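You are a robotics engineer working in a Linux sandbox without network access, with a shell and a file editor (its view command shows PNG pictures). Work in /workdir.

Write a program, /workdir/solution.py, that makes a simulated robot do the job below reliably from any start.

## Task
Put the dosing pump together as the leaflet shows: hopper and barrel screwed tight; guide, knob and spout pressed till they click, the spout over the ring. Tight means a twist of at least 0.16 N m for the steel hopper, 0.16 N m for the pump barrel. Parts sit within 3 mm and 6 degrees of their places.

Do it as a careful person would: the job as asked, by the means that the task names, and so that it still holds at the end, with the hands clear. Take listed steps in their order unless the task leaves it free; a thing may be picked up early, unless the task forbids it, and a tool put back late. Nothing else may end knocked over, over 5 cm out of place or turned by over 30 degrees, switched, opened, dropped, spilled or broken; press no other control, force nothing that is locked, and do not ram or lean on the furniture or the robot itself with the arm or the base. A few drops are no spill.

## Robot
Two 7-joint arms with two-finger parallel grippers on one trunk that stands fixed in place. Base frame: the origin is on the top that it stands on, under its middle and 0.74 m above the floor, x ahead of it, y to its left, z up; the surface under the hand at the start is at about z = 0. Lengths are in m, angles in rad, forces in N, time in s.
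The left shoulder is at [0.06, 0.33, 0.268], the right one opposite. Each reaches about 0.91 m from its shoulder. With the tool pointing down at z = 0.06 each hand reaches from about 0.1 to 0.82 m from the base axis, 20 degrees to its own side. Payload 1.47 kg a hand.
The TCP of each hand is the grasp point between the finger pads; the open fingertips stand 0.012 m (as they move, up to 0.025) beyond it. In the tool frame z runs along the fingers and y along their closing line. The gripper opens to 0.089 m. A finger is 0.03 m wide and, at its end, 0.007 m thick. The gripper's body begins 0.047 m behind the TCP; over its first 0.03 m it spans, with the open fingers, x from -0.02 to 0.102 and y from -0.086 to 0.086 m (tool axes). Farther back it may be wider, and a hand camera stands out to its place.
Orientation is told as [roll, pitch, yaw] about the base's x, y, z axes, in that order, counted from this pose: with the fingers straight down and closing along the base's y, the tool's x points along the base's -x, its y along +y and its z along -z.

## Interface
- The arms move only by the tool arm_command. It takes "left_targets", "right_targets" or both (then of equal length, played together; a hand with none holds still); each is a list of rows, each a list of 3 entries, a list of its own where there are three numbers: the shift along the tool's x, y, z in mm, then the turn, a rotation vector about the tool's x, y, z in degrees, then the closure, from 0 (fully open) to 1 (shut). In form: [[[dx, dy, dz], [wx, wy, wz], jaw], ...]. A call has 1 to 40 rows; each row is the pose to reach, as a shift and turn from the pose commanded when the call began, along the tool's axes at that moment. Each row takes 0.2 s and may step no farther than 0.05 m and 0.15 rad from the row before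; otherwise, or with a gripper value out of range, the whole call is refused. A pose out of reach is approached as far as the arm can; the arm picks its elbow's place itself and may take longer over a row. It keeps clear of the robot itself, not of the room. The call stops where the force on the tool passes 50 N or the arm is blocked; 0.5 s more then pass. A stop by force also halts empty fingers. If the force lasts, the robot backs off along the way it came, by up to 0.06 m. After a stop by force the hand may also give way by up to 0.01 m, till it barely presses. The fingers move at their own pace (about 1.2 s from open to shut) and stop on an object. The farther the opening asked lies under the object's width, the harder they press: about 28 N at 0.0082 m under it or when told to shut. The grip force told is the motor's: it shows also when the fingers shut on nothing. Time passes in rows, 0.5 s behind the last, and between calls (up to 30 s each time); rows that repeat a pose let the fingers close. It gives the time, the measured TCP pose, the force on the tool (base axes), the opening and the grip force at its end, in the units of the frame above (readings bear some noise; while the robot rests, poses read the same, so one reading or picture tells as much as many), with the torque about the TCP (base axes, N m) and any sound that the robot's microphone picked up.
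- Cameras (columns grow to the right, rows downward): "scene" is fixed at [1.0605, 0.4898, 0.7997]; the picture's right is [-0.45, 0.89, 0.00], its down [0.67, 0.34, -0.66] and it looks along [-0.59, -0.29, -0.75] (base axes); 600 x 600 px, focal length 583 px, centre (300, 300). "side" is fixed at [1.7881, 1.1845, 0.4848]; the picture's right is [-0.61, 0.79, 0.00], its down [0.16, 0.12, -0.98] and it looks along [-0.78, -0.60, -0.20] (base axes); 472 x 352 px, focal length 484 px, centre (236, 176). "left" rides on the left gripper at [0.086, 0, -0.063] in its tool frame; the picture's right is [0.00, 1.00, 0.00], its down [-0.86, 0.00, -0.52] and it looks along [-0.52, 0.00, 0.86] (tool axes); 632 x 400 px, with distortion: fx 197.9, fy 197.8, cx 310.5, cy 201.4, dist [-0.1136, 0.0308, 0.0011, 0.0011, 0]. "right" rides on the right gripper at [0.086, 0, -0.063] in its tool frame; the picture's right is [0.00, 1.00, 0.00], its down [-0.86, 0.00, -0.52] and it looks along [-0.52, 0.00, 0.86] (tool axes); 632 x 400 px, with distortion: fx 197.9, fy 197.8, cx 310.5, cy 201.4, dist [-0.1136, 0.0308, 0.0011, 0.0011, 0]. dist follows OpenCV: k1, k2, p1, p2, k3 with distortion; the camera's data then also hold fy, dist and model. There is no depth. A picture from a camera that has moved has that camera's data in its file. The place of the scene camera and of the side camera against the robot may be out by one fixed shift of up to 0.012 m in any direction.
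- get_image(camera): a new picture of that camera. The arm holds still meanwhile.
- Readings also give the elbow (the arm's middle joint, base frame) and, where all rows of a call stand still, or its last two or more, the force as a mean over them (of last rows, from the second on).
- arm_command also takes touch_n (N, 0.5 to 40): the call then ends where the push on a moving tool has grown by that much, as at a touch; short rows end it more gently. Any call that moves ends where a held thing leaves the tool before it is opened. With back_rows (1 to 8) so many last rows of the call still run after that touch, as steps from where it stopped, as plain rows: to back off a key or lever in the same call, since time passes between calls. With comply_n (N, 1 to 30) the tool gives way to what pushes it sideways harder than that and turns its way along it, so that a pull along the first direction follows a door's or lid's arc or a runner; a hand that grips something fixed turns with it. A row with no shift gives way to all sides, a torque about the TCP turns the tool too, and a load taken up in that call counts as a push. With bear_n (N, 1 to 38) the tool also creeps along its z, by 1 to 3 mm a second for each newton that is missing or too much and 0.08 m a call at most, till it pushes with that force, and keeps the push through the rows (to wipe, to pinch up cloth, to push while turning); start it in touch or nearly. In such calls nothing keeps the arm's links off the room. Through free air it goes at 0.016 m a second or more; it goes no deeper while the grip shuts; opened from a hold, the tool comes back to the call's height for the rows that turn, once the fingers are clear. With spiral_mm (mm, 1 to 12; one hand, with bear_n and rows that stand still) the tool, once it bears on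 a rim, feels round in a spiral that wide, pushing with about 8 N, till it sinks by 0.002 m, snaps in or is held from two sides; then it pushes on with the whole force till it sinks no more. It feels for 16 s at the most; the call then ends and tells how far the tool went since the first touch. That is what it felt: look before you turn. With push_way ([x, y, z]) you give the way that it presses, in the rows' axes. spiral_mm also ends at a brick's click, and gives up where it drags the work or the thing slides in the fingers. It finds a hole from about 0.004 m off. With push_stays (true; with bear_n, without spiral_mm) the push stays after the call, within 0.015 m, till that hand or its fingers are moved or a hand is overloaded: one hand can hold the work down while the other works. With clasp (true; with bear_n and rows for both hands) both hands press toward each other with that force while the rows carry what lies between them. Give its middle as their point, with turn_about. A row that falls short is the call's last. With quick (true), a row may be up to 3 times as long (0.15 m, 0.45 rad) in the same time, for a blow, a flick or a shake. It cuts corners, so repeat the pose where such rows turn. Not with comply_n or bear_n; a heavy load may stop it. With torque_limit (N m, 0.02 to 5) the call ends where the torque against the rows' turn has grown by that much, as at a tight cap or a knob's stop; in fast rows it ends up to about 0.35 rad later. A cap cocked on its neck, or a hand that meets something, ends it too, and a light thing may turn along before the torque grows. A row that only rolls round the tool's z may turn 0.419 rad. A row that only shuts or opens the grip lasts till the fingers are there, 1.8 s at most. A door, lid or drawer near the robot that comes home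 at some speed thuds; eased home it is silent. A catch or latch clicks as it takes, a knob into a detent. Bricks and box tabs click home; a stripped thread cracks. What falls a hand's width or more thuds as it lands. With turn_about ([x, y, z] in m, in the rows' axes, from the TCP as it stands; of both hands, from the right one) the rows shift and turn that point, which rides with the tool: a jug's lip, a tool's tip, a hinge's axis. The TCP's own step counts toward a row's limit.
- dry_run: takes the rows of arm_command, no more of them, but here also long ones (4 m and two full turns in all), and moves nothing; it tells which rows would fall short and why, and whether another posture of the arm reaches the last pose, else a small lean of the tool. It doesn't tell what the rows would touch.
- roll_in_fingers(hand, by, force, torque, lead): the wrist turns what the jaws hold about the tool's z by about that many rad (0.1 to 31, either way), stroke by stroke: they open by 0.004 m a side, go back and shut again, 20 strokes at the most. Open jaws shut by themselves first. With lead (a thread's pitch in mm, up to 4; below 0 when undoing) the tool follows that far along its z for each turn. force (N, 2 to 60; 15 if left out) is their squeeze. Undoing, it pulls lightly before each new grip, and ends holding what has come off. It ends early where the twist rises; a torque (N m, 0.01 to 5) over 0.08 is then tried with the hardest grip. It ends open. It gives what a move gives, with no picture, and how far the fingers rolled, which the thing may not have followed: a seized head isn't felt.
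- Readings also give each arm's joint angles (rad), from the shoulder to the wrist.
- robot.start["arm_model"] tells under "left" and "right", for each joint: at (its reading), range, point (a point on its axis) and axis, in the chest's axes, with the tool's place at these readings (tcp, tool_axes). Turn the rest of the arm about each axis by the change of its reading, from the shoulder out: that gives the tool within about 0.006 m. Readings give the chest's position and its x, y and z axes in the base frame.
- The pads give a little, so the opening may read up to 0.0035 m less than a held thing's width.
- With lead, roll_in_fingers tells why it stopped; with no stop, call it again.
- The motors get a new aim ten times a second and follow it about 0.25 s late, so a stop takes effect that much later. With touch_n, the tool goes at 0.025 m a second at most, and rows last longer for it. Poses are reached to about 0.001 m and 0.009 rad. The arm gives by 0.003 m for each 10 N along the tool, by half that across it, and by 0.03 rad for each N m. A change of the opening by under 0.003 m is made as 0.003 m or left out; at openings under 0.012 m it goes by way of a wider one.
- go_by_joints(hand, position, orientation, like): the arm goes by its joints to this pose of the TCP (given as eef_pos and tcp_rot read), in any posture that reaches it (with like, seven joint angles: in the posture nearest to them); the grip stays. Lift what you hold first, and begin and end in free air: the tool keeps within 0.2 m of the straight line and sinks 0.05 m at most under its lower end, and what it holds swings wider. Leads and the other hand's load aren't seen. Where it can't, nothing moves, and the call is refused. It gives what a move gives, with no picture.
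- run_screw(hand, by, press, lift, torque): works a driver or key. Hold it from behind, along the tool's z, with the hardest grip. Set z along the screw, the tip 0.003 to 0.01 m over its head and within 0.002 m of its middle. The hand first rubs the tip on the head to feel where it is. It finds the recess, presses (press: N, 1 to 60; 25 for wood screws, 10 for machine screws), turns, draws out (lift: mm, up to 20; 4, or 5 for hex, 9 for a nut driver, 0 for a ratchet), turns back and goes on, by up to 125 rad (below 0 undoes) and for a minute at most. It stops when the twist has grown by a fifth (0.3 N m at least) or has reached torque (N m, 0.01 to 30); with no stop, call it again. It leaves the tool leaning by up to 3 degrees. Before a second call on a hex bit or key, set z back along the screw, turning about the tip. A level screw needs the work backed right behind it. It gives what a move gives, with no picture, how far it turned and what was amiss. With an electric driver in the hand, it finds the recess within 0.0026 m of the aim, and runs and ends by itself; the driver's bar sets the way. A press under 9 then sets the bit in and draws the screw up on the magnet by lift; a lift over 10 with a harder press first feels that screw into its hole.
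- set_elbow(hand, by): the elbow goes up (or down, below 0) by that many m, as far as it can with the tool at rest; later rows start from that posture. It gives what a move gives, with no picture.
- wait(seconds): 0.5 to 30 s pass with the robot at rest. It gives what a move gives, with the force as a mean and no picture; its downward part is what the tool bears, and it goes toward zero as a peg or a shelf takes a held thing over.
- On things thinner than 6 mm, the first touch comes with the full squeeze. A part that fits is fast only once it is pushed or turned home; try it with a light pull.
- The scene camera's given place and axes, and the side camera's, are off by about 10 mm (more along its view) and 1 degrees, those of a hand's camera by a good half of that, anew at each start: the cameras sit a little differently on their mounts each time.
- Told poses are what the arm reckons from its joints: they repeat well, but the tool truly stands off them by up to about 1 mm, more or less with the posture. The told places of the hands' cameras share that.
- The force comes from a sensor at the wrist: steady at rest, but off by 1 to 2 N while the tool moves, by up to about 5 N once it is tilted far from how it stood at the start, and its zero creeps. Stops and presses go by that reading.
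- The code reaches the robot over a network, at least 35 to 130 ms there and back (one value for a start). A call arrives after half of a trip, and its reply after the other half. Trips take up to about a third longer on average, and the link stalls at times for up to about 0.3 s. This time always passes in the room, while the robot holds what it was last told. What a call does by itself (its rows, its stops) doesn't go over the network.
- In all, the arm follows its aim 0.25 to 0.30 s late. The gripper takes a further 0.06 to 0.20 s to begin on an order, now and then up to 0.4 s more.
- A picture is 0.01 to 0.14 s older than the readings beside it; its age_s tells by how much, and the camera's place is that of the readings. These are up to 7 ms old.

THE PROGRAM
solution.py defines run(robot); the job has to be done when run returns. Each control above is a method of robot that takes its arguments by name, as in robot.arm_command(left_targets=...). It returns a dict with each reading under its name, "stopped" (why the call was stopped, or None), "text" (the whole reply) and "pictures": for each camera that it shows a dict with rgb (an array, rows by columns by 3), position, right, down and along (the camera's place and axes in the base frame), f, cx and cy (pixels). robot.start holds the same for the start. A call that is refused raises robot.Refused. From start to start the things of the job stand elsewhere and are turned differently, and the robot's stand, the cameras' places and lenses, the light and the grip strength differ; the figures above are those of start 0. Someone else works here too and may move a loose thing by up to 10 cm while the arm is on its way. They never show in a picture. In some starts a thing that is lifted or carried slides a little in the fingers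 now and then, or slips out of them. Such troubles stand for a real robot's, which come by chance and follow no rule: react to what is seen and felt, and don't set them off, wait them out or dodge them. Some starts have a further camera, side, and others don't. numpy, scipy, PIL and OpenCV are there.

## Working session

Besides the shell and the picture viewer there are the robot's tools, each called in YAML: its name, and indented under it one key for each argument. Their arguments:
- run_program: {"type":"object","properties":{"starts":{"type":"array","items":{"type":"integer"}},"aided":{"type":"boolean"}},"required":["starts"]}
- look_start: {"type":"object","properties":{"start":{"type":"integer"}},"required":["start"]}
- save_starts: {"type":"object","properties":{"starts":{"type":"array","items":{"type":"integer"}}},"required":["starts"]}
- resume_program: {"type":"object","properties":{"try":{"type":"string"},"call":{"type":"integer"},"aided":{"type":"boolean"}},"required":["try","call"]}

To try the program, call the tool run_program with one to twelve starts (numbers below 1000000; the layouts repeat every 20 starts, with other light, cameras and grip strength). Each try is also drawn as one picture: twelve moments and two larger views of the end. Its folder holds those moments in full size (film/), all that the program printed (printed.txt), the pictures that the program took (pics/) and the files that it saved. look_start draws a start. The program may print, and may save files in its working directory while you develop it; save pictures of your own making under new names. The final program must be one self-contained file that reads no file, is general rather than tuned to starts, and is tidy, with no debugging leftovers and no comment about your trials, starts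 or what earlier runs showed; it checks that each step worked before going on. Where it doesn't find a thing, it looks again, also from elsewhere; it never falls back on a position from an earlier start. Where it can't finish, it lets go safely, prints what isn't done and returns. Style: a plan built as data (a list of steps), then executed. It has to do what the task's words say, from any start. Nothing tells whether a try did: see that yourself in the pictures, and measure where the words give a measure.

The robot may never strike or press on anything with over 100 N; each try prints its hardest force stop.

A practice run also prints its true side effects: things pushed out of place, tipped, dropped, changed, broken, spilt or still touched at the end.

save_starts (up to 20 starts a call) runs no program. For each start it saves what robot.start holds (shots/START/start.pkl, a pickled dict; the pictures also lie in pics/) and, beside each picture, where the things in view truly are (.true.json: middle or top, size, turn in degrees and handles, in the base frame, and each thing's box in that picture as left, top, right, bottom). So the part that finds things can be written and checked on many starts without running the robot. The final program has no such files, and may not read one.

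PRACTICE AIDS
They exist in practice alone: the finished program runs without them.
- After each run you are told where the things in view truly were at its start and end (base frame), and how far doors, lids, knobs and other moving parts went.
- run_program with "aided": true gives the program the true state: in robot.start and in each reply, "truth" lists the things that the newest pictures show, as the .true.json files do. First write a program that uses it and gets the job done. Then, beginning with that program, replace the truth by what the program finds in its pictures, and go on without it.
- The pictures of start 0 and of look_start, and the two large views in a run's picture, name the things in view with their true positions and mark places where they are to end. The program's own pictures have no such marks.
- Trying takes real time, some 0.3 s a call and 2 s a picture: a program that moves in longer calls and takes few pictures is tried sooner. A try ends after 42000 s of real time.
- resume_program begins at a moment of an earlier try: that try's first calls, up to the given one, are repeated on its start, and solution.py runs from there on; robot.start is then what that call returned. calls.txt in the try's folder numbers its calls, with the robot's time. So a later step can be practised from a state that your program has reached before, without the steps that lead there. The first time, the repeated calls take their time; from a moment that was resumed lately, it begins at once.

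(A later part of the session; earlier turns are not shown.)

```bash
cd /workdir; ls; cat build.sh; wc -l src/*; cat src/a_head.py
```

```text
build.sh
dev
pics
runs
shots
solution.py
src
start0
view
#!/bin/sh
# build.sh [final | N (index of the step to resume at)]
cd /workdir; cat src/a_head.py src/b_sight.py src/c_arm.py src/b_zeyes.py src/d_task.py > solution.py
[ "$1" = final ] || { cat src/z_dev.py >> solution.py; echo "RESUME_AT=${1:-0}" >> solution.py; }
cd /tmp && python3 -c "import sys; sys.path.insert(0,'/workdir'); sys.dont_write_bytecode=True; import solution"
  175 src/a_head.py
  326 src/b_sight.py
   76 src/b_zeyes.py
  207 src/c_arm.py
  522 src/d_task.py
   70 src/z_dev.py
 1376 total
"""Assembles the dosing pump with the left hand, guided by that hand's camera."""
from copy import copy
from dataclasses import dataclass, replace
from operator import itemgetter

import cv2
import numpy as np
from scipy.optimize import least_squares
from scipy.spatial.transform import Rotation

PI = np.pi
UP = np.array([0.0, 0.0, 1.0])

# The robot. Lengths are in m, angles in rad, forces in N.
SHOULDER = np.array([0.06, 0.33, 0.268])
TOOL_DOWN = np.diag([-1.0, 1.0, -1.0])
FULL_OPENING = 0.089
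FINGER_REACH = 0.025  # how far the fingertips may stand beyond the TCP
CAMERA_PLACE = np.array([0.086, 0.0, -0.063])
RIGHT_HAND_REST = (0.33, -0.40, 0.45)

# Seeing.
MOUNT_SPREAD = np.array([0.004, 0.004, 0.008, 0.012, 0.012, 0.012])  # how far the camera may sit off its told place
SIGHT = 0.42                         # the distance up to which the camera shows a part well
GLIMPSED, SEEN, SURE = 0.24, 0.32, 0.42  # shares of an outline that have to lie on edges of the picture
WORK_AREA = (0.12, 0.04, 0.92, 0.46)  # least x and y, greatest x and y
LEAFLET_FOOT, LEAFLET_SLOPE = 0.10, 0.7  # it keeps to y < foot - slope * z
VIEWPOINTS = [  # x, y, z, swivel of the wrist, tilt
    (0.40, 0.30, 0.27, 2.0, 0.3), (0.30, 0.22, 0.22, 0.6, 0.2), (0.44, 0.22, 0.22, 0.0, 0.3),
    (0.66, 0.27, 0.20, 0.0, 0.4), (0.66, 0.22, 0.20, -1.2, 0.3), (0.54, 0.22, 0.20, -2.6, 0.0),
    (0.52, 0.20, 0.20, -1.4, 0.0), (0.55, 0.22, 0.20, 0.0, 0.0), (0.50, 0.24, 0.20, 1.4, 0.0)]

# The pump. Seats are given in the frame of its base plate.
PUMP = "pump base"
HOPPER_SEAT = (-0.062, 0.020)
BARREL_SEAT = (0.008, 0.020)
SPOUT_SEAT = (0.066, 0.020)
TRAY_FLOOR, SPOUT_HOLDER = 0.004, 0.0245  # heights at which the parts stand at first
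VALVE_LEAN, VALVE_HUB = 1.69, 0.0097      # of a toppled valve: its axis from upright, its foot's middle over the floor
OVER_LOOSE_PARTS, OVER_THE_PUMP = 0.125, 0.225
RELEASE = 0.010  # how far the fingers open to come off a part
THREAD_PITCH = 0.003
TIGHT = 0.22  # N m, with a margin over the 0.16 asked for
ATTEMPTS = 5
PECKS = 32    # tries at finding the way into a seat ...
FEELERS = [(0.0009 * (i + j % 2 / 2), 0.0008 * j)  # ... on this honeycomb, along the pads and across them
           for i in range(-7, 8) for j in range(-4, 5)]
HEADINGS = np.arange(24) * PI / 12


@dataclass(frozen=True)
class Grip:
    """A way to put the fingers on a part."""
    width: float          # between the fingers
    opening: float        # of the fingers on their way in
    pad: float            # height over the part's foot at which the pads meet it
    depth: float = 0.0    # distance of that point from the fingertips
    tilt: float = 0.0     # of the hand, when the part is upright
    facing: float = None  # the hand's yaw against a part that isn't round or that lies on its side
    aside: float = 0.0    # how far off the pads' middle the part sits, toward their lower corner

    def pose(self, place, yaw):
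        """The hand's pose on a part at a place, at or near a yaw."""
        tilt = self.tilt
        if self.facing is not None:
            yaw += wrap(place.yaw + self.facing - yaw)
            tilt += place.lean * np.sin(self.facing)
        corner = (0.013 - self.aside) * abs(np.sin(self.tilt))  # keeps a tilted fingertip off a flange
        pad = np.array([-self.aside, 0, fingertip(self.width) - self.depth])
        return Pose.putting(pad, place.world((self.pad + corner) * UP), yaw, tilt)

    def from_above(self):
        return [self] + [replace(self, tilt=tilt, aside=0.008) for tilt in (0.25, 0.4, 0.55)]

    def from_behind(self, tilts, skews=(0.0,)):
        """With the hand leaning away from the spout's tube, its camera on either side."""
        return [replace(self, tilt=side * tilt, facing=side * PI / 2 - skew)
                for side in (1, -1) for tilt in tilts for skew in skews]


@dataclass(frozen=True)
class Step:
    """One panel of the leaflet: a part, where it goes, how to hold it and how it is fixed."""
    part: str
    seat: tuple
    entry: float           # height of the part's foot where it first meets its seat
    loose: float           # ... where it comes to rest
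    home: float            # ... once it is fixed
    grips: list            # to carry it by
    screwed: bool = False
    presses: list = ()     # the grips that press it till it clicks
    slack: float = 0.0     # allowance for a slide in the fingers, where the camera can't measure that
    gauged: bool = False   # whether a longer slide is measured by touch
    righting: list = ()    # grips for it when it has toppled; the first one can set it on its foot

    @property
    def width(self):
        return self.grips[0].width

    @property
    def is_round(self):
        return self.grips[0].facing is None


PLAN = [
    Step("inlet valve", HOPPER_SEAT, 0.090, 0.078, 0.078, Grip(0.013, 0.035, 0.018, 0.0075).from_above(),
         slack=0.006, gauged=True,
         righting=[Grip(0.013, 0.026, 0.018, 0.002, 1.05 - VALVE_LEAN, PI / 2, 0.010),
                   *(Grip(0.013, 0.024, 0.013, 0.008, -side * VALVE_LEAN, side * PI / 2) for side in (1, -1))]),
    Step("steel hopper", HOPPER_SEAT, 0.106, 0.084, 0.078, Grip(0.059, 0.089, 0.078, 0.012).from_above(), screwed=True),
    Step("hopper lid", HOPPER_SEAT, 0.176, 0.1695, 0.1695, Grip(0.018, 0.044, 0.0185, 0.006).from_above()),
    Step("pump barrel", BARREL_SEAT, 0.090, 0.084, 0.078, Grip(0.0316, 0.055, 0.067, 0.009).from_above(), screwed=True),
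    Step("pump piston", BARREL_SEAT, 0.153, 0.078, 0.078, Grip(0.010, 0.035, 0.092, 0.012).from_above(), slack=0.012),
    Step("rod guide", BARREL_SEAT, 0.182, 0.146, 0.145, Grip(0.039, 0.060, 0.008, 0.006).from_above(),
         presses=[Grip(0.017, 0.017, 0.021)]),
    Step("piston knob", BARREL_SEAT, 0.182, 0.175, 0.174, Grip(0.030, 0.052, 0.018, 0.014).from_above(),
         presses=[Grip(0.0, 0.0, 0.030)]),
    Step("filling spout", SPOUT_SEAT, 0.078, 0.065, 0.064,
         Grip(0.019, 0.040, 0.0202, 0.003).from_behind((0.46, 0.54, 0.62, 0.7), (0.0, 0.15, 0.3)),
         presses=Grip(0.0064, 0.016, 0.0340).from_behind((0.52, 0.58)), slack=0.003),
]


class Trouble(Exception):
    """A move or a check went wrong; the step may be tried again."""


def wrap(angle):
    return (angle + PI) % (2 * PI) - PI


def turn(*vector):
    return Rotation.from_rotvec(vector).as_matrix()


def level(angle):
    return np.array([np.cos(angle), np.sin(angle), 0.0])


def at_height(point, z):
    return np.array([point[0], point[1], z])


@dataclass(frozen=True)
class Place:
    """Where a thing is: the middle of its foot, and its axes."""
    foot: np.ndarray
    axes: np.ndarray

    @property
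    def yaw(self):
        return np.arctan2(self.axes[1, 0], self.axes[0, 0])

    @property
    def lean(self):
        return np.arctan2(np.hypot(*self.axes[:2, 2]), self.axes[2, 2])

    @property
    def is_lying(self):
        return self.lean > 1

    def world(self, points):
        return self.foot + points @ self.axes.T

    def local(self, points):
        return (points - self.foot) @ self.axes

    def moved(self, x=0.0, y=0.0, yaw=0.0, z=0.0, roll=0.0, pitch=0.0):
        return Place(self.foot + [x, y, z], turn(roll, pitch, yaw) @ self.axes)


def standing(foot, yaw=0.0, lean=0.0):
    return Place(np.array(foot, float), turn(0, 0, yaw) @ turn(-lean, 0, 0))
```

```bash
cd /workdir; cat src/d_task.py
```

```text
@dataclass(frozen=True)
class Hold:
    """How a part sits in the fingers."""
    gripped: np.ndarray  # its foot in the tool frame, as it was gripped
    grip: Grip           # with the tilt at which the part is upright
    slide: float = 0.0   # how far it has slid down since

    @property
    def up(self):
        return Pose(UP, 0.0, self.grip.tilt).axes[2]

    @property
    def foot(self):
        return self.gripped - self.slide * self.up

    @property
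    def hang(self):
        return -self.foot @ self.up


def next_feeler(gaps):
    """The untried cell that lies nearest to those where a part sank deepest; gaps holds how high it stayed in each."""
    weights = np.exp((min(gaps.values()) - np.array(list(gaps.values()))) / 0.0004)
    middle = weights @ np.array(list(gaps)) / weights.sum()
    return min((cell for cell in FEELERS if cell not in gaps), key=lambda cell: np.linalg.norm((cell - middle) * [0.6, 1]))


class Assembly:
    """Carries out the steps of the plan."""

    def __init__(self, arm):
        self.arm, self.eyes = arm, Eyes(arm)
        self.things = {name: Thing(shape, TRAY_FLOOR) for name, shape in LOOSE_SHAPES.items()}
        self.things["inlet valve"] = Thing(LOOSE_SHAPES["inlet valve"], TRAY_FLOOR, toppled=[
            standing((TRAY_FLOOR + VALVE_HUB) * UP, yaw, VALVE_LEAN) for yaw in HEADINGS])
        self.things["filling spout"] = Thing(LOOSE_SHAPES["filling spout"], SPOUT_HOLDER, COLLAR)
        self.things[PUMP] = Thing(BASE, 0.0, BOSS, (*BARREL_SEAT, 0.0))
        self.places = {}
        self.first_places = {}
        self.surveys = 0
        self.step = None
        self.hold = None      # of the step's part, while it is carried
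        self.seated = False   # whether that part is in its seat
        self.felt = False     # ... was felt going in there
        self.fixed = False    # ... and is screwed tight or clicked home
        self.bad_yaws = []    # yaws at which the hand did not get hold of it

    # Where things are

    def look(self):
        """A view, and the same with the carried part blanked out."""
        view = self.eyes.look()
        return view, view.without(SHAPES[self.step.part].solids(self.carried()) if self.hold else [], self.eyes.mount)

    def survey(self):
        """Looks over the whole work area, each time from other sides, and finds whatever is not in the hand."""
        views = []
        for x, y, z, swivel, tilt in VIEWPOINTS:
            place = np.array([x, y, max(z, self.things[PUMP].shape.top + self.hang() + 0.02)])
            pose = Pose(place, easy_yaw(place) + swivel * (-1) ** self.surveys, tilt).drawn_in()
            self.arm.must_go(pose) if views else self.travel(pose)
            views.append(self.look()[1])
        sought = {name: thing for name, thing in self.things.items()
                  if not ((self.hold or self.seated) and name == self.step.part)}
        if not self.surveys:
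            self.eyes.mount = mount_from_features(views)
            for _ in range(2):
                self.places = {name: self.eyes.find(thing, WORK_AREA, views)[0] for name, thing in sought.items()}
                self.eyes.calibrate([(thing.shape, self.places[name]) for name, thing in sought.items()], views)
            self.first_places = dict(self.places)
        self.surveys += 1
        for name, thing in sought.items():
            self.locate(name, WORK_AREA, views)

    def locate(self, name, area, views):
        """Updates the place of a thing, or forgets it where the views don't show the thing."""
        thing = self.things[name]
        place, share = self.eyes.follow(thing.shape, self.places.pop(name), views) if name in self.places else (None, 0)
        if share < SURE:
            elsewhere, share_there = self.eyes.find(thing, area, views, self.posts(but=name))
            if share_there > max(share + 0.05, SEEN):
                place, share = elsewhere, share_there
        if share > GLIMPSED:
            self.places[name] = place

    def posts(self, but):
        """The upright cylinders that enclose all things but one."""
        return np.vstack([np.zeros((0, 4))] + [self.things[name].shape.posts(place) for name, place in self.places.items()
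                                               if name != but])

    def place_of(self, name):
        if name not in self.places:
            self.survey()
        if name not in self.places:
            raise Trouble(f"the {name} is nowhere to be seen")
        return self.places[name]

    def spot(self, name, views):
        """Updates the place of a thing from near; tells how far that is from where it was thought to be."""
        before = self.places[name]
        self.locate(name, (*before.foot[:2] - 0.12, *before.foot[:2] + 0.12), views[-1:])
        if name not in self.places:
            raise Trouble(f"the {name} is not where it was")
        if len(views) > 1 and np.linalg.norm(self.places[name].foot - before.foot) < 0.004:
            self.places[name] = self.eyes.follow(self.things[name].shape, before, views)[0]
        after = self.places[name]
        return np.linalg.norm(after.foot - before.foot) + 0.05 * np.linalg.norm(after.axes - before.axes)

    def seat(self, z):
        """The place of the step's part on the pump, at a height."""
        base = self.place_of(PUMP)
        return Place(base.world(np.array([*self.step.seat, z])), base.axes)

    def carried(self):
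        """The place of the part in the hand."""
        arm, grip = self.arm, self.hold.grip
        return Place(arm.place + arm.axes @ self.hold.foot, arm.axes @ Pose(UP, grip.facing or 0.0, grip.tilt).axes.T)

    def hang(self):
        return max(self.hold.hang, FINGER_REACH) if self.hold else FINGER_REACH

    # Choosing poses

    def clearance(self, pose, opening):
        """The room between the hand and everything but the step's part."""
        posts, points = self.posts(but=self.step.part), pose.outline(opening)
        beside = np.linalg.norm(points[:, None, :2] - posts[:, :2], axis=2) - posts[:, 3]
        off_leaflet = points[:, 1] + LEAFLET_SLOPE * points[:, 2] - LEAFLET_FOOT
        return np.maximum(beside, points[:, 2:] - posts[:, 2]).min(initial=off_leaflet.min())

    def grip_poses(self, grip, place, liked_yaw=None):
        """The poses of a grip on the part at a place that have room to spare, each with its cost; the best one first."""
        middle = easy_yaw(place.foot)
        liked_yaw = middle if liked_yaw is None else liked_yaw
        swivels = np.append(np.linspace(-2.8, 2.8, 29), np.clip(wrap(liked_yaw - middle), -2.8, 2.8))
        found = []
        for swivel in swivels if grip.facing is None else (-PI, PI):
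            pose = grip.pose(place, middle + swivel)
            room = self.clearance(pose, grip.opening)
            leeway = min(pose.leeway, pose.shifted((0.06 if self.step.is_round else 0.03) * UP).leeway)
            if room > 0.002 and leeway > 0:
                strain = 100 * max(0, 0.018 - room) + 60 * max(0, 0.012 - leeway)
                found.append((strain + 0.3 * abs(wrap(pose.yaw - liked_yaw)) + abs(grip.tilt), pose))
        return sorted(found, key=itemgetter(0))

    def seat_poses(self, grip):
        seat = self.seat(self.step.loose)
        narrow = replace(grip, opening=min(grip.opening, grip.width + RELEASE))
        return self.grip_poses(narrow, seat, seat.yaw - PI if self.step.seat == BARREL_SEAT else None)

    def best_in_reach(self, options, onward=lambda choice, pose: []):
        """Of some options (cost, choice, pose), the choice and pose of the cheapest that the arm gets to, and on from."""
        for _, choice, pose in sorted(options, key=itemgetter(0))[:24]:
            if self.arm.can_go(*self.route(self.arm.aim, pose), *onward(choice, pose)):
                return choice, pose
        raise Trouble("the hand has no room or no reach for it")

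    def choose_grip(self):
        """A grip for the loose part that also serves at its seat, and the pose for it."""
        step = self.step
        at_seat = {grip: self.seat_poses(grip) for grip in step.grips}
        place = self.place_of(step.part)
        if place.is_lying:
            further_costs = dict.fromkeys(step.righting, 0.0)
        else:
            further_costs = {grip: poses[0][0] for grip, poses in at_seat.items() if poses}
        options = [(cost + further + sum(abs(np.sin(pose.yaw - bad)) < 0.5 for bad in self.bad_yaws), grip, pose)
                   for grip, further in further_costs.items() for cost, pose in self.grip_poses(grip, place)]
        if step.is_round:
            return self.best_in_reach(options)
        return self.best_in_reach(options, lambda grip, pose: self.route(pose, at_seat[grip][0][1], 0.05))

    def choose_seat_grip(self, grips):
        """The best of some grips for the part in its seat, and the pose for it."""
        return self.best_in_reach([(cost, grip, pose) for grip in grips for cost, pose in self.seat_poses(grip)])

    def choose_stroke(self, place, opening):
        """The longest stroke that the hand has room for around a part: its least and its greatest yaw."""
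        yaws = easy_yaw(place) + np.arange(-2.8, 2.81, 0.1)
        free = [self.clearance(Pose(place, yaw, 0.0), opening) > 0.007 for yaw in yaws]
        strokes = [(yaws[i], yaws[j]) for i in range(len(yaws)) for j in range(i + 3, min(i + 17, len(yaws)))
                   if all(free[i:j + 1])]
        if not strokes:
            raise Trouble("there is no room to turn it")
        return max(strokes, key=lambda stroke: stroke[1] - stroke[0] - 0.05 * abs(np.mean(stroke) - self.arm.aim.yaw))

    # Moving about

    def route(self, start, goal, hang=None):
        """From one pose to another over everything; hang is how far the load reaches under the TCP."""
        hang = hang or self.hang()

        def ascent(pose):
            high = SHOULDER + level(azimuth(pose.place)) * np.clip(np.linalg.norm((pose.place - SHOULDER)[:2]), 0.27, 0.66)
            high = at_height(high, max(pose.place[2], OVER_THE_PUMP + hang))
            return [pose.raised(OVER_LOOSE_PARTS + hang), Pose(high, pose.yaw, pose.tilt * self.step.is_round).drawn_in()]

        return ascent(start) + ascent(goal)[::-1] + [goal]

    def travel(self, goal):
        self.arm.must_go(*self.route(self.arm.aim, goal))

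    def go_to_lookout(self, yaw, tilt=0.0):
        """Takes the camera over the seat, high above the pump."""
        place = self.seat(OVER_THE_PUMP + self.hang()).foot + 0.06 * level(yaw)
        self.travel(Pose(place, yaw, tilt * self.step.is_round).drawn_in())

    def is_over_seat(self):
        return np.linalg.norm((self.arm.place - self.seat(0.0).foot)[:2]) < 0.03 and self.step.is_round

    def go_over_seat(self, grips):
        """Takes the hand over the part in its seat; tells which of the grips is to follow."""
        if self.is_over_seat():
            return grips[0]
        grip, pose = self.choose_seat_grip(grips)
        self.travel(pose.raised(pose.place[2] + 0.05))
        return grip

    def let_go(self):
        """Opens the fingers a little and draws them off the part."""
        arm = self.arm
        if arm.is_gripping:
            arm.set_opening(max(arm.width, self.step.width if self.hold else 0.0) + RELEASE)
        self.hold = None
        arm.resume()
        arm.go(arm.aim.raised(arm.aim.place[2] + 0.05), stride=0.02)

    # Taking a part to its seat

    def pick(self):
        arm, part = self.arm, self.step.part
        for _ in range(3):
            grip, pose = self.choose_grip()
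            arm.jaw = arm.jaw_for(grip.opening)
            above = Pose.putting(CAMERA_PLACE, self.places[part].foot, pose.yaw, pose.tilt)
            above = replace(above, place=at_height(above.place, max(0.15, pose.place[2] + 0.06)))
            self.travel(above if above.leeway > 0.005 and 0 <= pose.tilt < 0.8 else pose.raised(pose.place[2] + 0.08))
            views = [self.eyes.look()]
            if self.spot(part, views) > 0.012:
                continue
            pose = grip.pose(self.places[part], pose.yaw)
            arm.must_go(pose.raised(arm.aim.place[2]), pose.shifted(0.04 * UP))
            views.append(self.eyes.look())
            if self.spot(part, views) < 0.006:
                return self.take(grip, grip.pose(self.places[part], pose.yaw))
        raise Trouble("it does not stay in one place")

    def take(self, grip, pose):
        arm = self.arm
        arm.bring(np.zeros(3), pose.place + 0.03 * UP, pose.yaw, pose.tilt)
        if not arm.go(arm.aim.shifted(-0.03 * UP), touch_n=6):
            arm.must_go(arm.aim.shifted(0.001 * UP))
        if arm.place[2] - pose.place[2] < grip.depth / 2 + 0.001:
            arm.set_opening(0)
        if abs(arm.width - grip.width) > 0.004:
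            self.bad_yaws.append(pose.yaw)
            raise Trouble("the fingers did not get hold of it")
        foot = arm.axes.T @ (self.places[self.step.part].foot - arm.place) * [1, 0, 1]
        self.hold = Hold(foot, replace(grip, tilt=grip.tilt + arm.read("tcp_rot")[1] - pose.tilt))
        arm.must_go(arm.aim.shifted(0.03 * UP), stride=0.01, dwell=2)

    def set_down(self, places, next_grip):
        """Sets the carried part down at the one of some places that suits the hand best, now and for a next grip."""
        arm = self.arm
        place, pose = self.best_in_reach([(cost + next_cost, place, pose) for place in places
                                          for next_cost, _ in self.grip_poses(next_grip, place)[:1]
                                          for cost, pose in self.grip_poses(self.hold.grip, place)])
        self.travel(Pose.putting(self.hold.foot, place.foot + 0.02 * UP, pose.yaw, pose.tilt))
        self.check_hold()
        arm.go(arm.aim.shifted(-0.03 * UP), stride=0.002, touch_n=3)
        self.places[self.step.part] = place
        self.let_go()

    def fetch(self):
        """Gets the part into the hand. A toppled one is turned to where the hand can right it, and set on its foot."""
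        step, thing = self.step, self.things[self.step.part]
        for _ in range(4):
            if not self.hold:
                self.pick()
            if not self.places[step.part].is_lying:
                return
            x, y, _ = self.first_places[step.part].foot
            if self.hold.grip.aside == step.righting[0].aside:
                self.set_down([standing((x, y, thing.z), yaw) for yaw in HEADINGS], self.hold.grip)
            else:
                self.set_down([stance.moved(x, y) for stance in thing.toppled], step.righting[0])
        raise Trouble("it does not stay on its foot")

    def check_hold(self):
        if self.arm.width < self.step.width / 2:
            raise Trouble("it slipped out of the fingers")

    def watch(self):
        """Measures how far the carried part has slid, and gives a view of what is around it."""
        self.check_hold()
        view, around = self.look()
        if not self.step.slack:
            unslid = self.carried().moved(z=self.hold.slide)
            rise, share = self.eyes.rise(SHAPES[self.step.part], unslid, [view], np.arange(-0.012, 0.001, 0.002))
            if share > SEEN:
                self.hold = replace(self.hold, slide=-rise if rise < -0.0012 else 0.0)
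        return around

    def over_seat(self, z, yaw, aside=(0.0, 0.0)):
        """What puts the carried part over its seat at a height, as Pose.putting takes it."""
        seat, grip = self.seat(z), self.hold.grip
        yaw = grip.pose(seat, yaw).yaw
        return self.hold.foot, seat.foot + turn(0, 0, yaw) @ [*aside, 0.0], yaw, grip.tilt

    def carry(self):
        """Brings the part to just over its seat; gives the views of the pump that it went by."""
        arm, entry = self.arm, self.step.entry + min(self.step.slack, 0.006)
        for _ in range(3):
            yaw = self.choose_seat_grip([self.hold.grip])[1].yaw
            self.go_to_lookout(yaw, self.hold.grip.tilt)
            views = [self.watch()]
            if self.spot(PUMP, views) > 0.01:
                continue
            self.travel(Pose.putting(*self.over_seat(entry + 0.012, yaw)))
            views.append(self.watch())
            if self.spot(PUMP, views) < 0.005:
                arm.bring(*self.over_seat(entry + 0.005, yaw))
                return views
        raise Trouble("the pump does not stay in one place")

    def sink(self):
        """Lowers the carried part until it touches, slowly at first; tells how far over its seat it is then."""
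        arm, step = self.arm, self.step
        for most, stride in ((0.014 + step.slack / 2, 0.0007), (0.1, 0.002)):
            drop = min(most, self.carried().foot[2] - step.loose + 0.003)
            if drop < stride or not arm.go(arm.aim.shifted(-drop * UP), stride=stride, touch_n=3):
                break
        self.check_hold()
        return self.carried().foot[2] - step.loose

    def gauge(self):
        """Measures how far the carried part has slid, by setting its foot on the rim of the seat."""
        arm, step = self.arm, self.step
        arm.must_go(arm.aim.shifted((step.entry - step.loose + 0.004) * UP))
        arm.bring(*self.over_seat(self.carried().foot[2], arm.aim.yaw, (0.008, 0.0)), within=0.001)
        self.hold = replace(self.hold, slide=self.hold.slide + self.sink() + step.loose - step.entry)

    def lower(self, views):
        """Lowers the part into its seat. Where it lands on a rim, looks again and tries a little to the side."""
        arm, step = self.arm, self.step
        cell, gaps = (0.0, 0.0), {}
        for count in range(PECKS):
            gap = self.sink()
            if gap > step.slack + 0.002 and count % 4 == 0:
                self.spot(PUMP, [*views, self.watch()])
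                gap = self.carried().foot[2] - step.loose
            if gap <= step.slack + 0.002:
                self.seated = self.felt = True
                return
            gaps = {tried: high for tried, high in gaps.items() if high < gap + 0.004} | {cell: gap}
            cell = next_feeler(gaps)
            if step.gauged and count % 8 == 3:
                self.gauge()
            arm.must_go(arm.aim.shifted(0.004 * UP))
            arm.bring(*self.over_seat(self.carried().foot[2], arm.aim.yaw, cell))
        raise Trouble("it does not go into its seat")

    # Fixing it there

    def inspect(self, z):
        """Checks by sight that the part stands in its seat at a height; tells where it is."""
        arm, step = self.arm, self.step
        part = SHAPES[step.part].beside(self.things[PUMP].shape.shifted((*-np.array(step.seat), -z)))
        for look_again in (False, True):
            if look_again or not self.is_over_seat():
                self.go_to_lookout(arm.aim.yaw - look_again * 0.8 * np.sign(arm.aim.yaw - easy_yaw(arm.place)))
            view = self.eyes.look()
            self.spot(PUMP, [view.without(SHAPES[step.part].solids(self.seat(z)), self.eyes.mount)])
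            rise = swing = 0.0
            if step.is_round:
                rise, share = self.eyes.rise(part, self.seat(z), [view], np.arange(-0.006, 0.013, 0.002))
            else:
                swing, share = self.eyes.swing(part, self.seat(z), [view])
            is_seen = share > (GLIMPSED if self.felt else SEEN) and rise > step.home - z - 0.004
            if is_seen and rise < 0.003 + step.slack / 4 and abs(swing) < np.radians(5 if self.fixed else 20):
                return self.seat(z).moved(z=min(rise, 0.0), yaw=swing)
        if not self.fixed:
            self.seated = self.felt = False
            self.places.pop(step.part, None)
            if is_seen:
                self.places[step.part] = self.seat(z).moved(z=rise, yaw=swing)
        raise Trouble("it is not seen sitting in its seat")

    def screw(self):
        """Turns the part down its thread, stroke by stroke, until it is tight."""
        arm, step = self.arm, self.step
        place = self.inspect(step.loose)
        grip = self.go_over_seat(step.grips[:1]).pose(place, 0.0).place
        lowest = grip - (place.foot[2] - step.home) * UP
        opening = step.width + RELEASE
        low, high = self.choose_stroke(lowest, opening)
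        arm.must_go(replace(arm.aim, place=at_height(arm.aim.place, grip[2] + 0.05)), Pose(grip + 0.05 * UP, high, 0.0))
        arm.set_opening(opening)
        arm.bring(np.zeros(3), grip + 0.03 * UP, high, 0.0, 0.001)
        arm.must_go(arm.aim.shifted(-0.03 * UP), touch_n=6)
        for _ in range(int(7 * PI / (high - low)) + 3):
            arm.bring(np.zeros(3), grip, high, 0.0, 0.001)
            idle = arm.twist
            arm.set_opening(0)
            self.check_hold()
            sink = (high - low) / (2 * PI) * THREAD_PITCH
            if not arm.go(Pose(arm.aim.place - sink * UP, low, 0.0), torque_limit=0.08) and self.tighten(low, idle):
                self.fixed = True
                return self.let_go()
            grip = at_height(grip, max(lowest[2], grip[2] - (high - arm.aim.yaw) / (2 * PI) * THREAD_PITCH))
            arm.set_opening(opening)
        raise Trouble("it does not come tight")

    def tighten(self, low, idle):
        """Turns on in small steps, reading the twist at rest; tells whether that came to be tight."""
        arm, twists = self.arm, [0.0]
        while arm.aim.yaw > low - 0.05 and len(twists) < 30 and (len(twists) < 6 or max(twists[-3:]) > 0.06):
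            arm.must_go(Pose(arm.aim.place, arm.aim.yaw - 0.035, 0.0), dwell=2)
            twists.append(arm.twist - idle)
            if min(twists[-2:]) >= TIGHT or twists[-1] >= 1.5 * TIGHT:
                return True
        return False

    def press(self):
        """Sets the fingertips on the part, turns it to face the right way and presses ever harder till it snaps home."""
        arm, step = self.arm, self.step
        place = self.inspect(step.loose)
        grip = self.go_over_seat(step.presses)
        pose = grip.pose(replace(place, foot=self.seat(step.loose).foot), arm.aim.yaw)
        arm.set_opening(grip.opening)
        arm.bring(np.zeros(3), pose.place + 0.02 * UP, pose.yaw, pose.tilt)
        arm.go(arm.aim.shifted(-0.02 * UP), stride=0.002, touch_n=4)
        if not step.is_round:
            arm.set_opening(0)
            if abs(arm.width - grip.width) > 0.003:
                raise Trouble("the fingers did not get hold of it")
            arm.must_go(grip.pose(self.seat(step.loose), pose.yaw), swing=0.05, dwell=1)
        if arm.go(arm.aim.shifted(-0.012 * UP), stride=0.002, touch_n=4):
            raise Trouble("the fingertips did not meet it")
        for force in (10, 18, 25, 31, 38, 38):
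            if not arm.snapped:
                arm.push_down(force)
        if not arm.snapped:
            arm.push_on()
        self.fixed = arm.snapped
        arm.relax()
        if not self.fixed:
            raise Trouble("it does not click")
        self.let_go()
        arm.set_opening(step.grips[0].opening)

    # Whole steps

    def attempt(self):
        """Does whatever is left of the step, and checks the outcome."""
        step = self.step
        if not self.seated:
            self.fetch()
            self.lower(self.carry())
            self.let_go()
        if step.screwed and not self.fixed:
            self.screw()
        if step.presses and not self.fixed:
            self.press()
        self.inspect(step.home)

    def recover(self):
        """Gets the hand clear after a trouble, with the part if it still holds that."""
        arm, step = self.arm, self.step
        if self.hold and arm.width > step.width / 2:
            arm.go(arm.aim.shifted(max(0.01, step.entry + 0.015 - self.carried().foot[2]) * UP), stride=0.02)
            return
        if self.hold and PUMP in self.places:
            self.seated = np.linalg.norm((self.carried().foot - self.seat(0.0).foot)[:2]) < 0.005
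        self.let_go()

    def do(self, step):
        self.step, self.hold, self.bad_yaws = step, None, []
        self.seated = self.felt = self.fixed = self.arm.snapped = False
        for attempts_left in reversed(range(ATTEMPTS)):
            try:
                self.attempt()
                break
            except Trouble as trouble:
                print(f"{step.part}: {trouble}")
                self.recover()
                if not attempts_left:
                    raise
        self.add_to_pump(step)

    def add_to_pump(self, step):
        del self.things[step.part]
        self.places.pop(step.part, None)
        pump = self.things[PUMP]
        self.things[PUMP] = replace(pump, shape=pump.shape + SHAPES[step.part].shifted((*step.seat, step.home)))
        if step.part == "hopper lid":
            self.things[PUMP] = replace(self.things[PUMP], mark=SHAPES[step.part], marked_at=(*step.seat, step.home))

    def withdraw(self):
        """Sets a part that is still held back where it stood, and takes the hand clear of the pump."""
        arm = self.arm
        if self.hold:
            self.set_down([self.places[self.step.part]], self.hold.grip)
        arm.go(replace(arm.aim, place=at_height(arm.aim.place, max(arm.aim.place[2], OVER_THE_PUMP + 0.06))).drawn_in())


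def run(robot):
    right = Arm(robot, "right", robot.start)
    job = None
    to_do = list(PLAN)
    try:
        right.go(Pose(at_height(right.place, RIGHT_HAND_REST[2]), 0.0, 0.0), Pose(np.array(RIGHT_HAND_REST), 0.0, 0.0))
        job = Assembly(Arm(robot, "left", right.reading))
        while to_do:
            job.do(to_do[0])
            print(f"{to_do.pop(0).part}: done")
    except Trouble as trouble:
        print(f"Not done: {', '.join(step.part for step in to_do)} ({trouble})")
    try:
        job and job.withdraw()
    except Trouble as trouble:
        print(f"The hand is not clear of the work ({trouble})")
```

```bash
cd /workdir; cat src/c_arm.py src/b_zeyes.py src/z_dev.py; cat dev/sum.sh
```

```text
def azimuth(point):
    return np.arctan2(point[1] - SHOULDER[1], point[0] - SHOULDER[0])


def easy_yaw(point):
    """The yaw at which the wrist is in the middle of its range, the camera facing outward."""
    return azimuth(point) - PI


def fingertip(width):
    """How far the fingertips stand beyond the TCP at this opening."""
    return np.sqrt(0.055 ** 2 - (width / 2 - 0.009) ** 2) - 0.030


@dataclass(frozen=True)
class Pose:
    """A pose of the TCP. A tilt leans the wrist away from the camera's side."""
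    place: np.ndarray
    yaw: float
    tilt: float

    @property
    def axes(self):
        return turn(0, 0, self.yaw) @ turn(0, self.tilt, 0) @ TOOL_DOWN

    @staticmethod
    def putting(tool_point, target, yaw, tilt):
        """The pose that brings a point of the tool frame to the target."""
        return Pose(target - Pose(target, yaw, tilt).axes @ tool_point, yaw, tilt)

    def shifted(self, shift):
        return Pose(self.place + shift, self.yaw, self.tilt)

    def way_to(self, goal, stride, swing):
        count = int(max(1, np.ceil(np.linalg.norm(goal.place - self.place) / stride),
                        np.ceil(np.hypot(goal.yaw - self.yaw, goal.tilt - self.tilt) / swing)))
        return [Pose(self.place + (goal.place - self.place) * s, self.yaw + (goal.yaw - self.yaw) * s,
                     self.tilt + (goal.tilt - self.tilt) * s) for s in np.arange(1, count + 1) / count]

    @property
    def leeway(self):
        """How far the pose lies within the arm's reach."""
        along = self.axes[:, 2]
        to_shoulder = SHOULDER - (self.place - 0.247 * along)
        depth = to_shoulder @ along
        span = np.hypot(depth, np.linalg.norm(to_shoulder - depth * along) - 0.076)
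        return min(span - 0.16, 0.646 - span, PI + 0.1 - abs(self.yaw - easy_yaw(self.place)))

    def raised(self, z):
        """The highest pose straight above, up to a height, that the arm reaches."""
        rises = np.arange(z - self.place[2], 0.0, -0.005)
        return next((pose for pose in (self.shifted(rise * UP) for rise in rises) if pose.leeway > 0.002), self)

    def drawn_in(self):
        """The nearest pose on the level line through the shoulder that the arm reaches with ease."""
        outward = level(azimuth(self.place))
        shifts = sorted(np.arange(-0.2, 0.15, 0.005), key=abs)
        return next((pose for pose in (self.shifted(s * outward) for s in shifts) if pose.leeway > 0.017), self)

    def outline(self, opening):
        """Points on the outside of the gripper, its camera and the wrist."""
        tip, half = fingertip(opening), opening / 2
        corners = [(0.015, half + 0.007, tip), (0.015, half + 0.012, tip - 0.030), (0.016, half + 0.030, tip - 0.048),
                   (0.016, half + 0.038, tip - 0.060), (0.025, 0.060, -0.075), (0.040, 0.050, -0.110),
                   (0.045, 0.040, -0.155), (0.050, 0.040, -0.200), (0.050, 0.040, -0.245), (0.050, 0.040, -0.290)]
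        points = [(sx * x, sy * y, z) for x, y, z in corners for sx in (-1, 0, 1) for sy in (-1, 1)]
        points += [(x, y, -0.047) for x in (0.065, 0.085, 0.105) for y in (-0.024, 0.0, 0.024)]
        return self.place + np.array(points) @ self.axes.T


class Arm:
    """Drives one arm by absolute poses and keeps its latest readings."""

    def __init__(self, robot, side, reading):
        self.robot, self.side, self.reading = robot, side, reading
        self.jaw = self.jaw_for(self.width)
        self.snapped = False  # set when a catch is heard
        self.aim = Pose(self.place, self.read("joint angles")[6] + easy_yaw(self.place) if side == "left" else 0.0, 0.0)
        self.resume()

    def read(self, name):
        return np.array(self.reading[f"{self.side}_{name}"])

    @property
    def place(self):
        return self.read("eef_pos")

    @property
    def axes(self):
        return Rotation.from_euler("xyz", self.read("tcp_rot")).as_matrix() @ TOOL_DOWN

    @property
    def force(self):
        return self.read("contact_force")

    @property
    def twist(self):
        return float(self.read("wrist_torque")[2])

    @property
    def width(self):
        return float(self.read("grip_width"))

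    @property
    def is_gripping(self):
        return self.jaw == 1

    @staticmethod
    def jaw_for(opening):
        return float(np.clip(1 - opening / FULL_OPENING, 0, 1))

    def resume(self):
        """Takes the measured pose for the commanded one."""
        _, tilt, yaw = self.read("tcp_rot")
        self.aim = Pose(self.place, self.aim.yaw + wrap(yaw - self.aim.yaw), tilt)
        self.aim_axes = self.axes

    def rows(self, poses):
        into_tool, rows, last = self.aim_axes.T, [], np.zeros(3)
        for pose in poses:
            short = Rotation.from_matrix(into_tool @ pose.axes).as_rotvec(degrees=True)
            long = short * (1 - 360 / max(np.linalg.norm(short), 1e-9))
            last = long if np.linalg.norm(long - last) < np.linalg.norm(short - last) - 90 else short
            rows.append([(1000 * into_tool @ (pose.place - self.aim.place)).tolist(), last.tolist(), self.jaw])
        return rows

    def command(self, rows, **options):
        try:
            self.reading = self.robot.arm_command(**{f"{self.side}_targets": rows}, **options)
        except self.robot.Refused as refusal:
            raise Trouble(f"a move was refused ({refusal})") from refusal
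        self.snapped |= "snap" in self.reading["text"].partition("heard:")[2]

    def picture(self):
        return self.robot.get_image(camera=self.side)["pictures"][self.side]

    def fingers(self):
        """The corners of the fingers' links."""
        tip, half = fingertip(self.width), self.width / 2
        links = ([(half, tip), (half + 0.007, tip), (half + 0.012, tip - 0.03), (half, tip - 0.035)],
                 [(half, tip - 0.03), (half + 0.013, tip - 0.025), (half + 0.038, tip - 0.04),
                  (half + 0.045, tip - 0.06), (0.07, -0.05), (half, -0.05)],
                 [(0, -0.04), (0.09, -0.04), (0, -0.06), (0.09, -0.06)])
        return [self.place + np.array([(x, side * y, z) for y, z in link for x in (-0.015, 0.015)]) @ self.axes.T
                for link in links for side in (-1, 1)]

    def way(self, goals, stride, swing):
        poses = [self.aim]
        for goal in goals:
            poses += poses[-1].way_to(goal, stride, swing)
        return poses[1:]

    def go(self, *goals, stride=0.04, swing=0.13, dwell=0, **options):
        """Moves through the goals; tells whether it got to the last one."""
        poses = self.way(goals, stride, swing)
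        poses += poses[-1:] * dwell
        while poses:
            batch, poses = poses[:22], poses[22:]
            self.command(self.rows(batch), **options)
            self.aim, self.aim_axes = batch[-1], batch[-1].axes
            off = np.linalg.norm(self.place - self.aim.place) + 0.1 * np.linalg.norm(self.axes - self.aim_axes)
            if self.reading["stopped"] or off > 0.012:
                self.resume()
                return False
        return True

    def must_go(self, *goals, **options):
        if not self.go(*goals, **options):
            raise Trouble(f"the arm stopped short ({self.reading['stopped'] or 'out of reach'})")

    def can_go(self, *goals):
        try:
            reply = self.robot.dry_run(**{f"{self.side}_targets": self.rows(self.way(goals, 0.5, 1.0))})
        except self.robot.Refused:
            return False
        return "every row is in reach" in reply["text"]

    def bring(self, tool_point, target, yaw, tilt, within=0.0005):
        """Sets a point of the tool frame on the target, correcting by the readings."""
        goal = Pose.putting(tool_point, target, yaw, tilt)
        self.must_go(goal, dwell=1)
        for _ in range(4):
            miss = target - (self.place + self.axes @ tool_point)
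            if np.linalg.norm(miss * [1, 1, 0.5]) < within and np.linalg.norm(self.axes - goal.axes) < 0.012:
                break
            self.resume()
            self.must_go(goal, dwell=1)

    def set_opening(self, opening):
        self.jaw = self.jaw_for(opening)
        self.command([[[0, 0, 0], [0, 0, 0], self.jaw]])

    def push_down(self, force):
        self.command([[[0, 0, 0], [0, 0, 0], self.jaw]] * 6, bear_n=force, comply_n=2, push_way=(self.axes.T @ -UP).tolist())
        self.resume()

    def push_on(self, **options):
        """Aims 6 mm deeper than the arm does now."""
        self.command([[(self.axes.T @ UP * -depth).tolist(), [0, 0, 0], self.jaw] for depth in (2, 4, 6)], **options)
        self.resume()

    def relax(self):
        """Ends a push: after a stop by touch the arm holds the pose that it is in."""
        if not self.reading["stopped"]:
            self.push_on(touch_n=2)


@dataclass(frozen=True)
class Thing:
    """A shape that stands at a height. One that isn't round is found by a round mark on it."""
    shape: Shape
    z: float
    mark: Shape = None
    marked_at: tuple = (0.0, 0.0, 0.0)
    toppled: list = ()  # the ways in which it may lie on its side


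class Eyes:
    """Finds things in the pictures of a hand's camera."""

    def __init__(self, arm):
        self.arm, self.mount = arm, np.zeros(6)

    def look(self):
        return View(self.arm.picture()).without(self.arm.fingers(), self.mount)

    def fit(self, shape, starts, views, spread=(0.003, 0.003, 0.03), **options):
        """The best of the places that a shape settles in from several starts, and the share of it that is seen there."""
        fits = []
        for start in starts:
            change, share = adjust(lambda x: [(view, shape, start.moved(*x), self.mount) for view in views], spread, **options)
            fits.append((start.moved(*change), share * colouring(shape, start.moved(*change), views, self.mount)))
        return max(fits, key=itemgetter(1))

    def follow(self, shape, place, views):
        """The place of a shape that stands within a few mm of the given one, and the share of it that is seen."""
        views = [view for view in views if np.linalg.norm(view.place - place.foot) < SIGHT]
        near = self.fit(shape, [place], views)
        farther = self.fit(shape, [place.moved(*0.0025 * level(way)[:2]) for way in np.arange(4) * PI / 2], views)
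        return farther if farther[1] > near[1] + 0.03 else near

    def rise(self, shape, place, views, rises):
        """How much higher than the given place a shape stands, and the share of it that is seen."""
        found, share = self.fit(shape, [place.moved(z=z) for z in rises], views, (0.0003, 0.0003, 0.003, 0.004),
                                reaches=(2.5, 2, 1.5, 1.5))
        return found.foot[2] - place.foot[2], share

    def swing(self, shape, place, views):
        """How far a shape is turned from the given place, and the share of it that is seen."""
        found, share = self.fit(shape, [place.moved(yaw=yaw) for yaw in np.arange(-0.3, 0.31, 0.1)], views, (0.0005, 0.0005, 0.1))
        return wrap(found.yaw - place.yaw), share

    def turned_about_mark(self, thing, mark, views):
        """The likeliest place of a thing whose mark is at the given point."""
        places = [standing(mark - turn(0, 0, yaw) @ thing.marked_at, yaw) for yaw in np.arange(-PI, PI, 0.05)]
        return max(places, key=lambda place: likeness(thing.shape, place, np.zeros((1, 3)), views, self.mount)[0])

    def find(self, thing, area, views, taken=()):
        """The place of a thing within an area, and the share of it that is seen."""
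        shape = thing.mark or thing.shape
        fits = []
        for place in search(shape, [standing((thing.z + thing.marked_at[2]) * UP)], area, taken, views, self.mount):
            if thing.mark:
                place = self.turned_about_mark(thing, self.fit(shape, [place], views)[0].foot, views)
            fits.append(self.follow(thing.shape, place, views))
        if thing.toppled and max(share for _, share in fits) < SURE + 0.05:
            fits += [self.follow(shape, place, views) for place in search(shape, thing.toppled, area, taken, views, self.mount)]
        return max(fits, key=itemgetter(1))

    def calibrate(self, things, views):
        """Refines the camera's mount together with the places of known shapes."""
        pairs = [(index, view) for index, (_, place) in enumerate(things) for view in views
                 if np.linalg.norm(view.place - place.foot) < SIGHT]
        mount = self.mount

        def sightings(x):
            places = [place.moved(*change) for (_, place), change in zip(things, x[6:].reshape(-1, 3))]
            return [(view, things[index][0], places[index], mount + x[:6]) for index, view in pairs]

        change, _ = adjust(sightings, [*MOUNT_SPREAD, *(0.003, 0.003, 0.03) * len(things)])
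        self.mount = mount + change[:6]




# ---- development logging
import functools,time as _t
_L=open('log.txt','w'); _S={'n':0,'T':{},'pic':0}
def _log(*a): print(*a,file=_L,flush=True)
def _r(x,k=1000): return np.round(np.array(x,float)*k,1).tolist()
def _truth(o):
    t=o.get('truth') or []
    for x in (t['things'] if isinstance(t,dict) else t): _S['T'][x['name']]=x
def _tr(name):
    t=_S['T'].get('dosing pump base' if name==PUMP else name)
    return '' if not t else 'TRUE %s y%s t%s z%s'%(_r(t['centre'][:2]),t['yaw'],t['tilt'],_r(t['foot_top_z']))
def _wrap(cls,name,after=None):
    f=getattr(cls,name)
    @functools.wraps(f)
    def g(s,*a,**k):
        if not after: _log('#%d %s'%(_S['n'],name), s.step.part if name=='attempt' else '')
        o=f(s,*a,**k)
        if after: after(s,o,*a,**k)
        return o
    setattr(cls,name,g)
def _cmd(s,o,rows,**k):
    l=s.reading; _truth(l); j=_S.get('job')
    if (k and ('touch_n' not in k or len(rows)<9)) or l['stopped'] or 'heard' in l['text'] or 'reach' in l['text']:
        ex=[x[:110] for x in l['text'].split('\n') if not x.startswith(('left_','right_','chest','clock','left joints','stopped'))]
        _log('   #%d t%.0f'%(_S['n'],l['clock']),' '.join('%s=%s'%(a[:6],b) for a,b in k.items() if a!='push_way'),'p',_r(s.place),'rot',np.round(s.read('tcp_rot'),2).tolist(),'F',_r(s.force,1),'Tz %.2f w%.1f'%(s.twist,1000*s.width),'foot %s'%_r(j.carried().foot) if j and j.hold else '',(l['stopped'] or '')[13:50],ex or '')
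_wrap(Arm,'command',_cmd)
_wrap(Eyes,'follow',lambda s,o,sh,p,v:_S.get('quiet') or _log('     follow',len(v),_r(o[0].foot),'y%.1f'%np.degrees(o[0].yaw),'share %.2f'%o[1]))
_wrap(Eyes,'rise',lambda s,o,*a:_log('     rise %.1f share %.2f'%(1000*o[0],o[1]),_tr(_S['job'].step.part)))
_wrap(Eyes,'swing',lambda s,o,*a:_log('     swing %.1f share %.2f'%(np.degrees(o[0]),o[1]),_tr(_S['job'].step.part)))
_find=Eyes.find
def _f(s,*a):
    _S['quiet']=1; o=_find(s,*a); _S['quiet']=0; _log('     FIND',_r(o[0].foot),'y%.1f'%np.degrees(o[0].yaw),'LYING'*int(o[0].is_lying),'share %.2f'%o[1]); return o
Eyes.find=_f
_wrap(Assembly,'spot',lambda s,o,n,v:_log('    spot',n,'pic',_S['pic'],'moved %.1f'%(1000*o),_tr(n)))
_wrap(Assembly,'sink',lambda s,o:_log('    DOWN' if o<=s.step.slack+.002 else '    RIM',s.step.part,_r(s.carried().foot),'seat',_r(s.seat(s.step.loose).foot),_tr(s.step.part)))
_wrap(Assembly,'choose_grip',lambda s,o:_log('    grip tilt',o[0].tilt,o[0].facing,'swivel %.2f'%(o[1].yaw-easy_yaw(o[1].place))))
_wrap(Assembly,'tighten',lambda s,o,l,idle:_log('    tighten',o,'%.2f'%(s.arm.twist-idle)))
_take=Assembly.take
def _tk(s,*a):
    f=s.arm.force; _take(s,*a); _log('    weight %.2f'%(f-s.arm.force)[2],_tr(s.step.part))
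Assembly.take=_tk
_wrap(Eyes,'calibrate',lambda s,o,*a:_log('  mount',_r(s.mount)))
for _n in 'attempt survey take set_down gauge carry lower inspect screw press recover withdraw'.split(): _wrap(Assembly,_n)
_init=Assembly.__init__
def _i(s,arm):
    _init(s,arm); _S['job']=s
    for st in _SKIP: s.add_to_pump(st)
Assembly.__init__=_i
_run=run; _SKIP=[]
def run(robot):
    global PLAN,print
    _truth(robot.start)
    for name in('arm_command','dry_run','get_image'):
        def w(f=getattr(robot,name),name=name,**k):
            _S['n']+=1
            if _S['n']>1500: raise RuntimeError('too many calls')
            o=f(**k)
            if name=='get_image': _S['pic']+=1; _truth(o)
            if name=='dry_run' and 'every row is in' not in o['text']: _log('    dry:',o['text'][:260].replace('\n',' | '))
            return o
        setattr(robot,name,w)
    import builtins
    def print(*a,**k):
        if k: return builtins.print(*a,**k)
        builtins.print('PRINT',*a,file=_L,flush=True)
        if not a[0].endswith(': done'): builtins.print(*a)
    if robot.start['clock']>1: _SKIP[:]=PLAN[:RESUME_AT]; PLAN=PLAN[RESUME_AT:]
    _run(robot); _log('end calls',_S['n'],'t',_S['job'].arm.reading['clock'],'cpu %.0f'%_t.process_time())
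#!/bin/sh
# sum.sh RUN : compact summary of the logs of a run
for d in /workdir/runs/$1_*; do python3 - $d <<'P'
import sys,re,collections
L=open(sys.argv[1]+'/log.txt').read().split('\n'); rim=collections.Counter(); other=[]; part=''; F=[]
for l in L:
    m=re.search(r'attempt \w+ (\w+)',l)
    if m: part=m.group(1)
    if ' RIM ' in l: rim[part]+=1
    m=re.search(r'bear_n=(\d+).*snap',l)
    if m: F.append(m.group(1))
    m=re.search(r'moved ([\d.]+)',l)
    if m and float(m.group(1))>2.5: other.append('%s:moved %s'%(part,m.group(1)))
    if 'dry:' in l: other.append(part+':dry')
    if 'survey' in l and '#1 ' not in l: other.append('survey')
    if 'left the' in l or 'thud' in l: other.append(part+':LEFT/thud')
    if 'FIND' in l and part!='valve': other.append(part+':find')
print(sys.argv[1].split('/')[-1],'rims',dict(rim),'clicks',F,dict(collections.Counter(other)),[l for l in L if l.startswith('end')])
P
done
```

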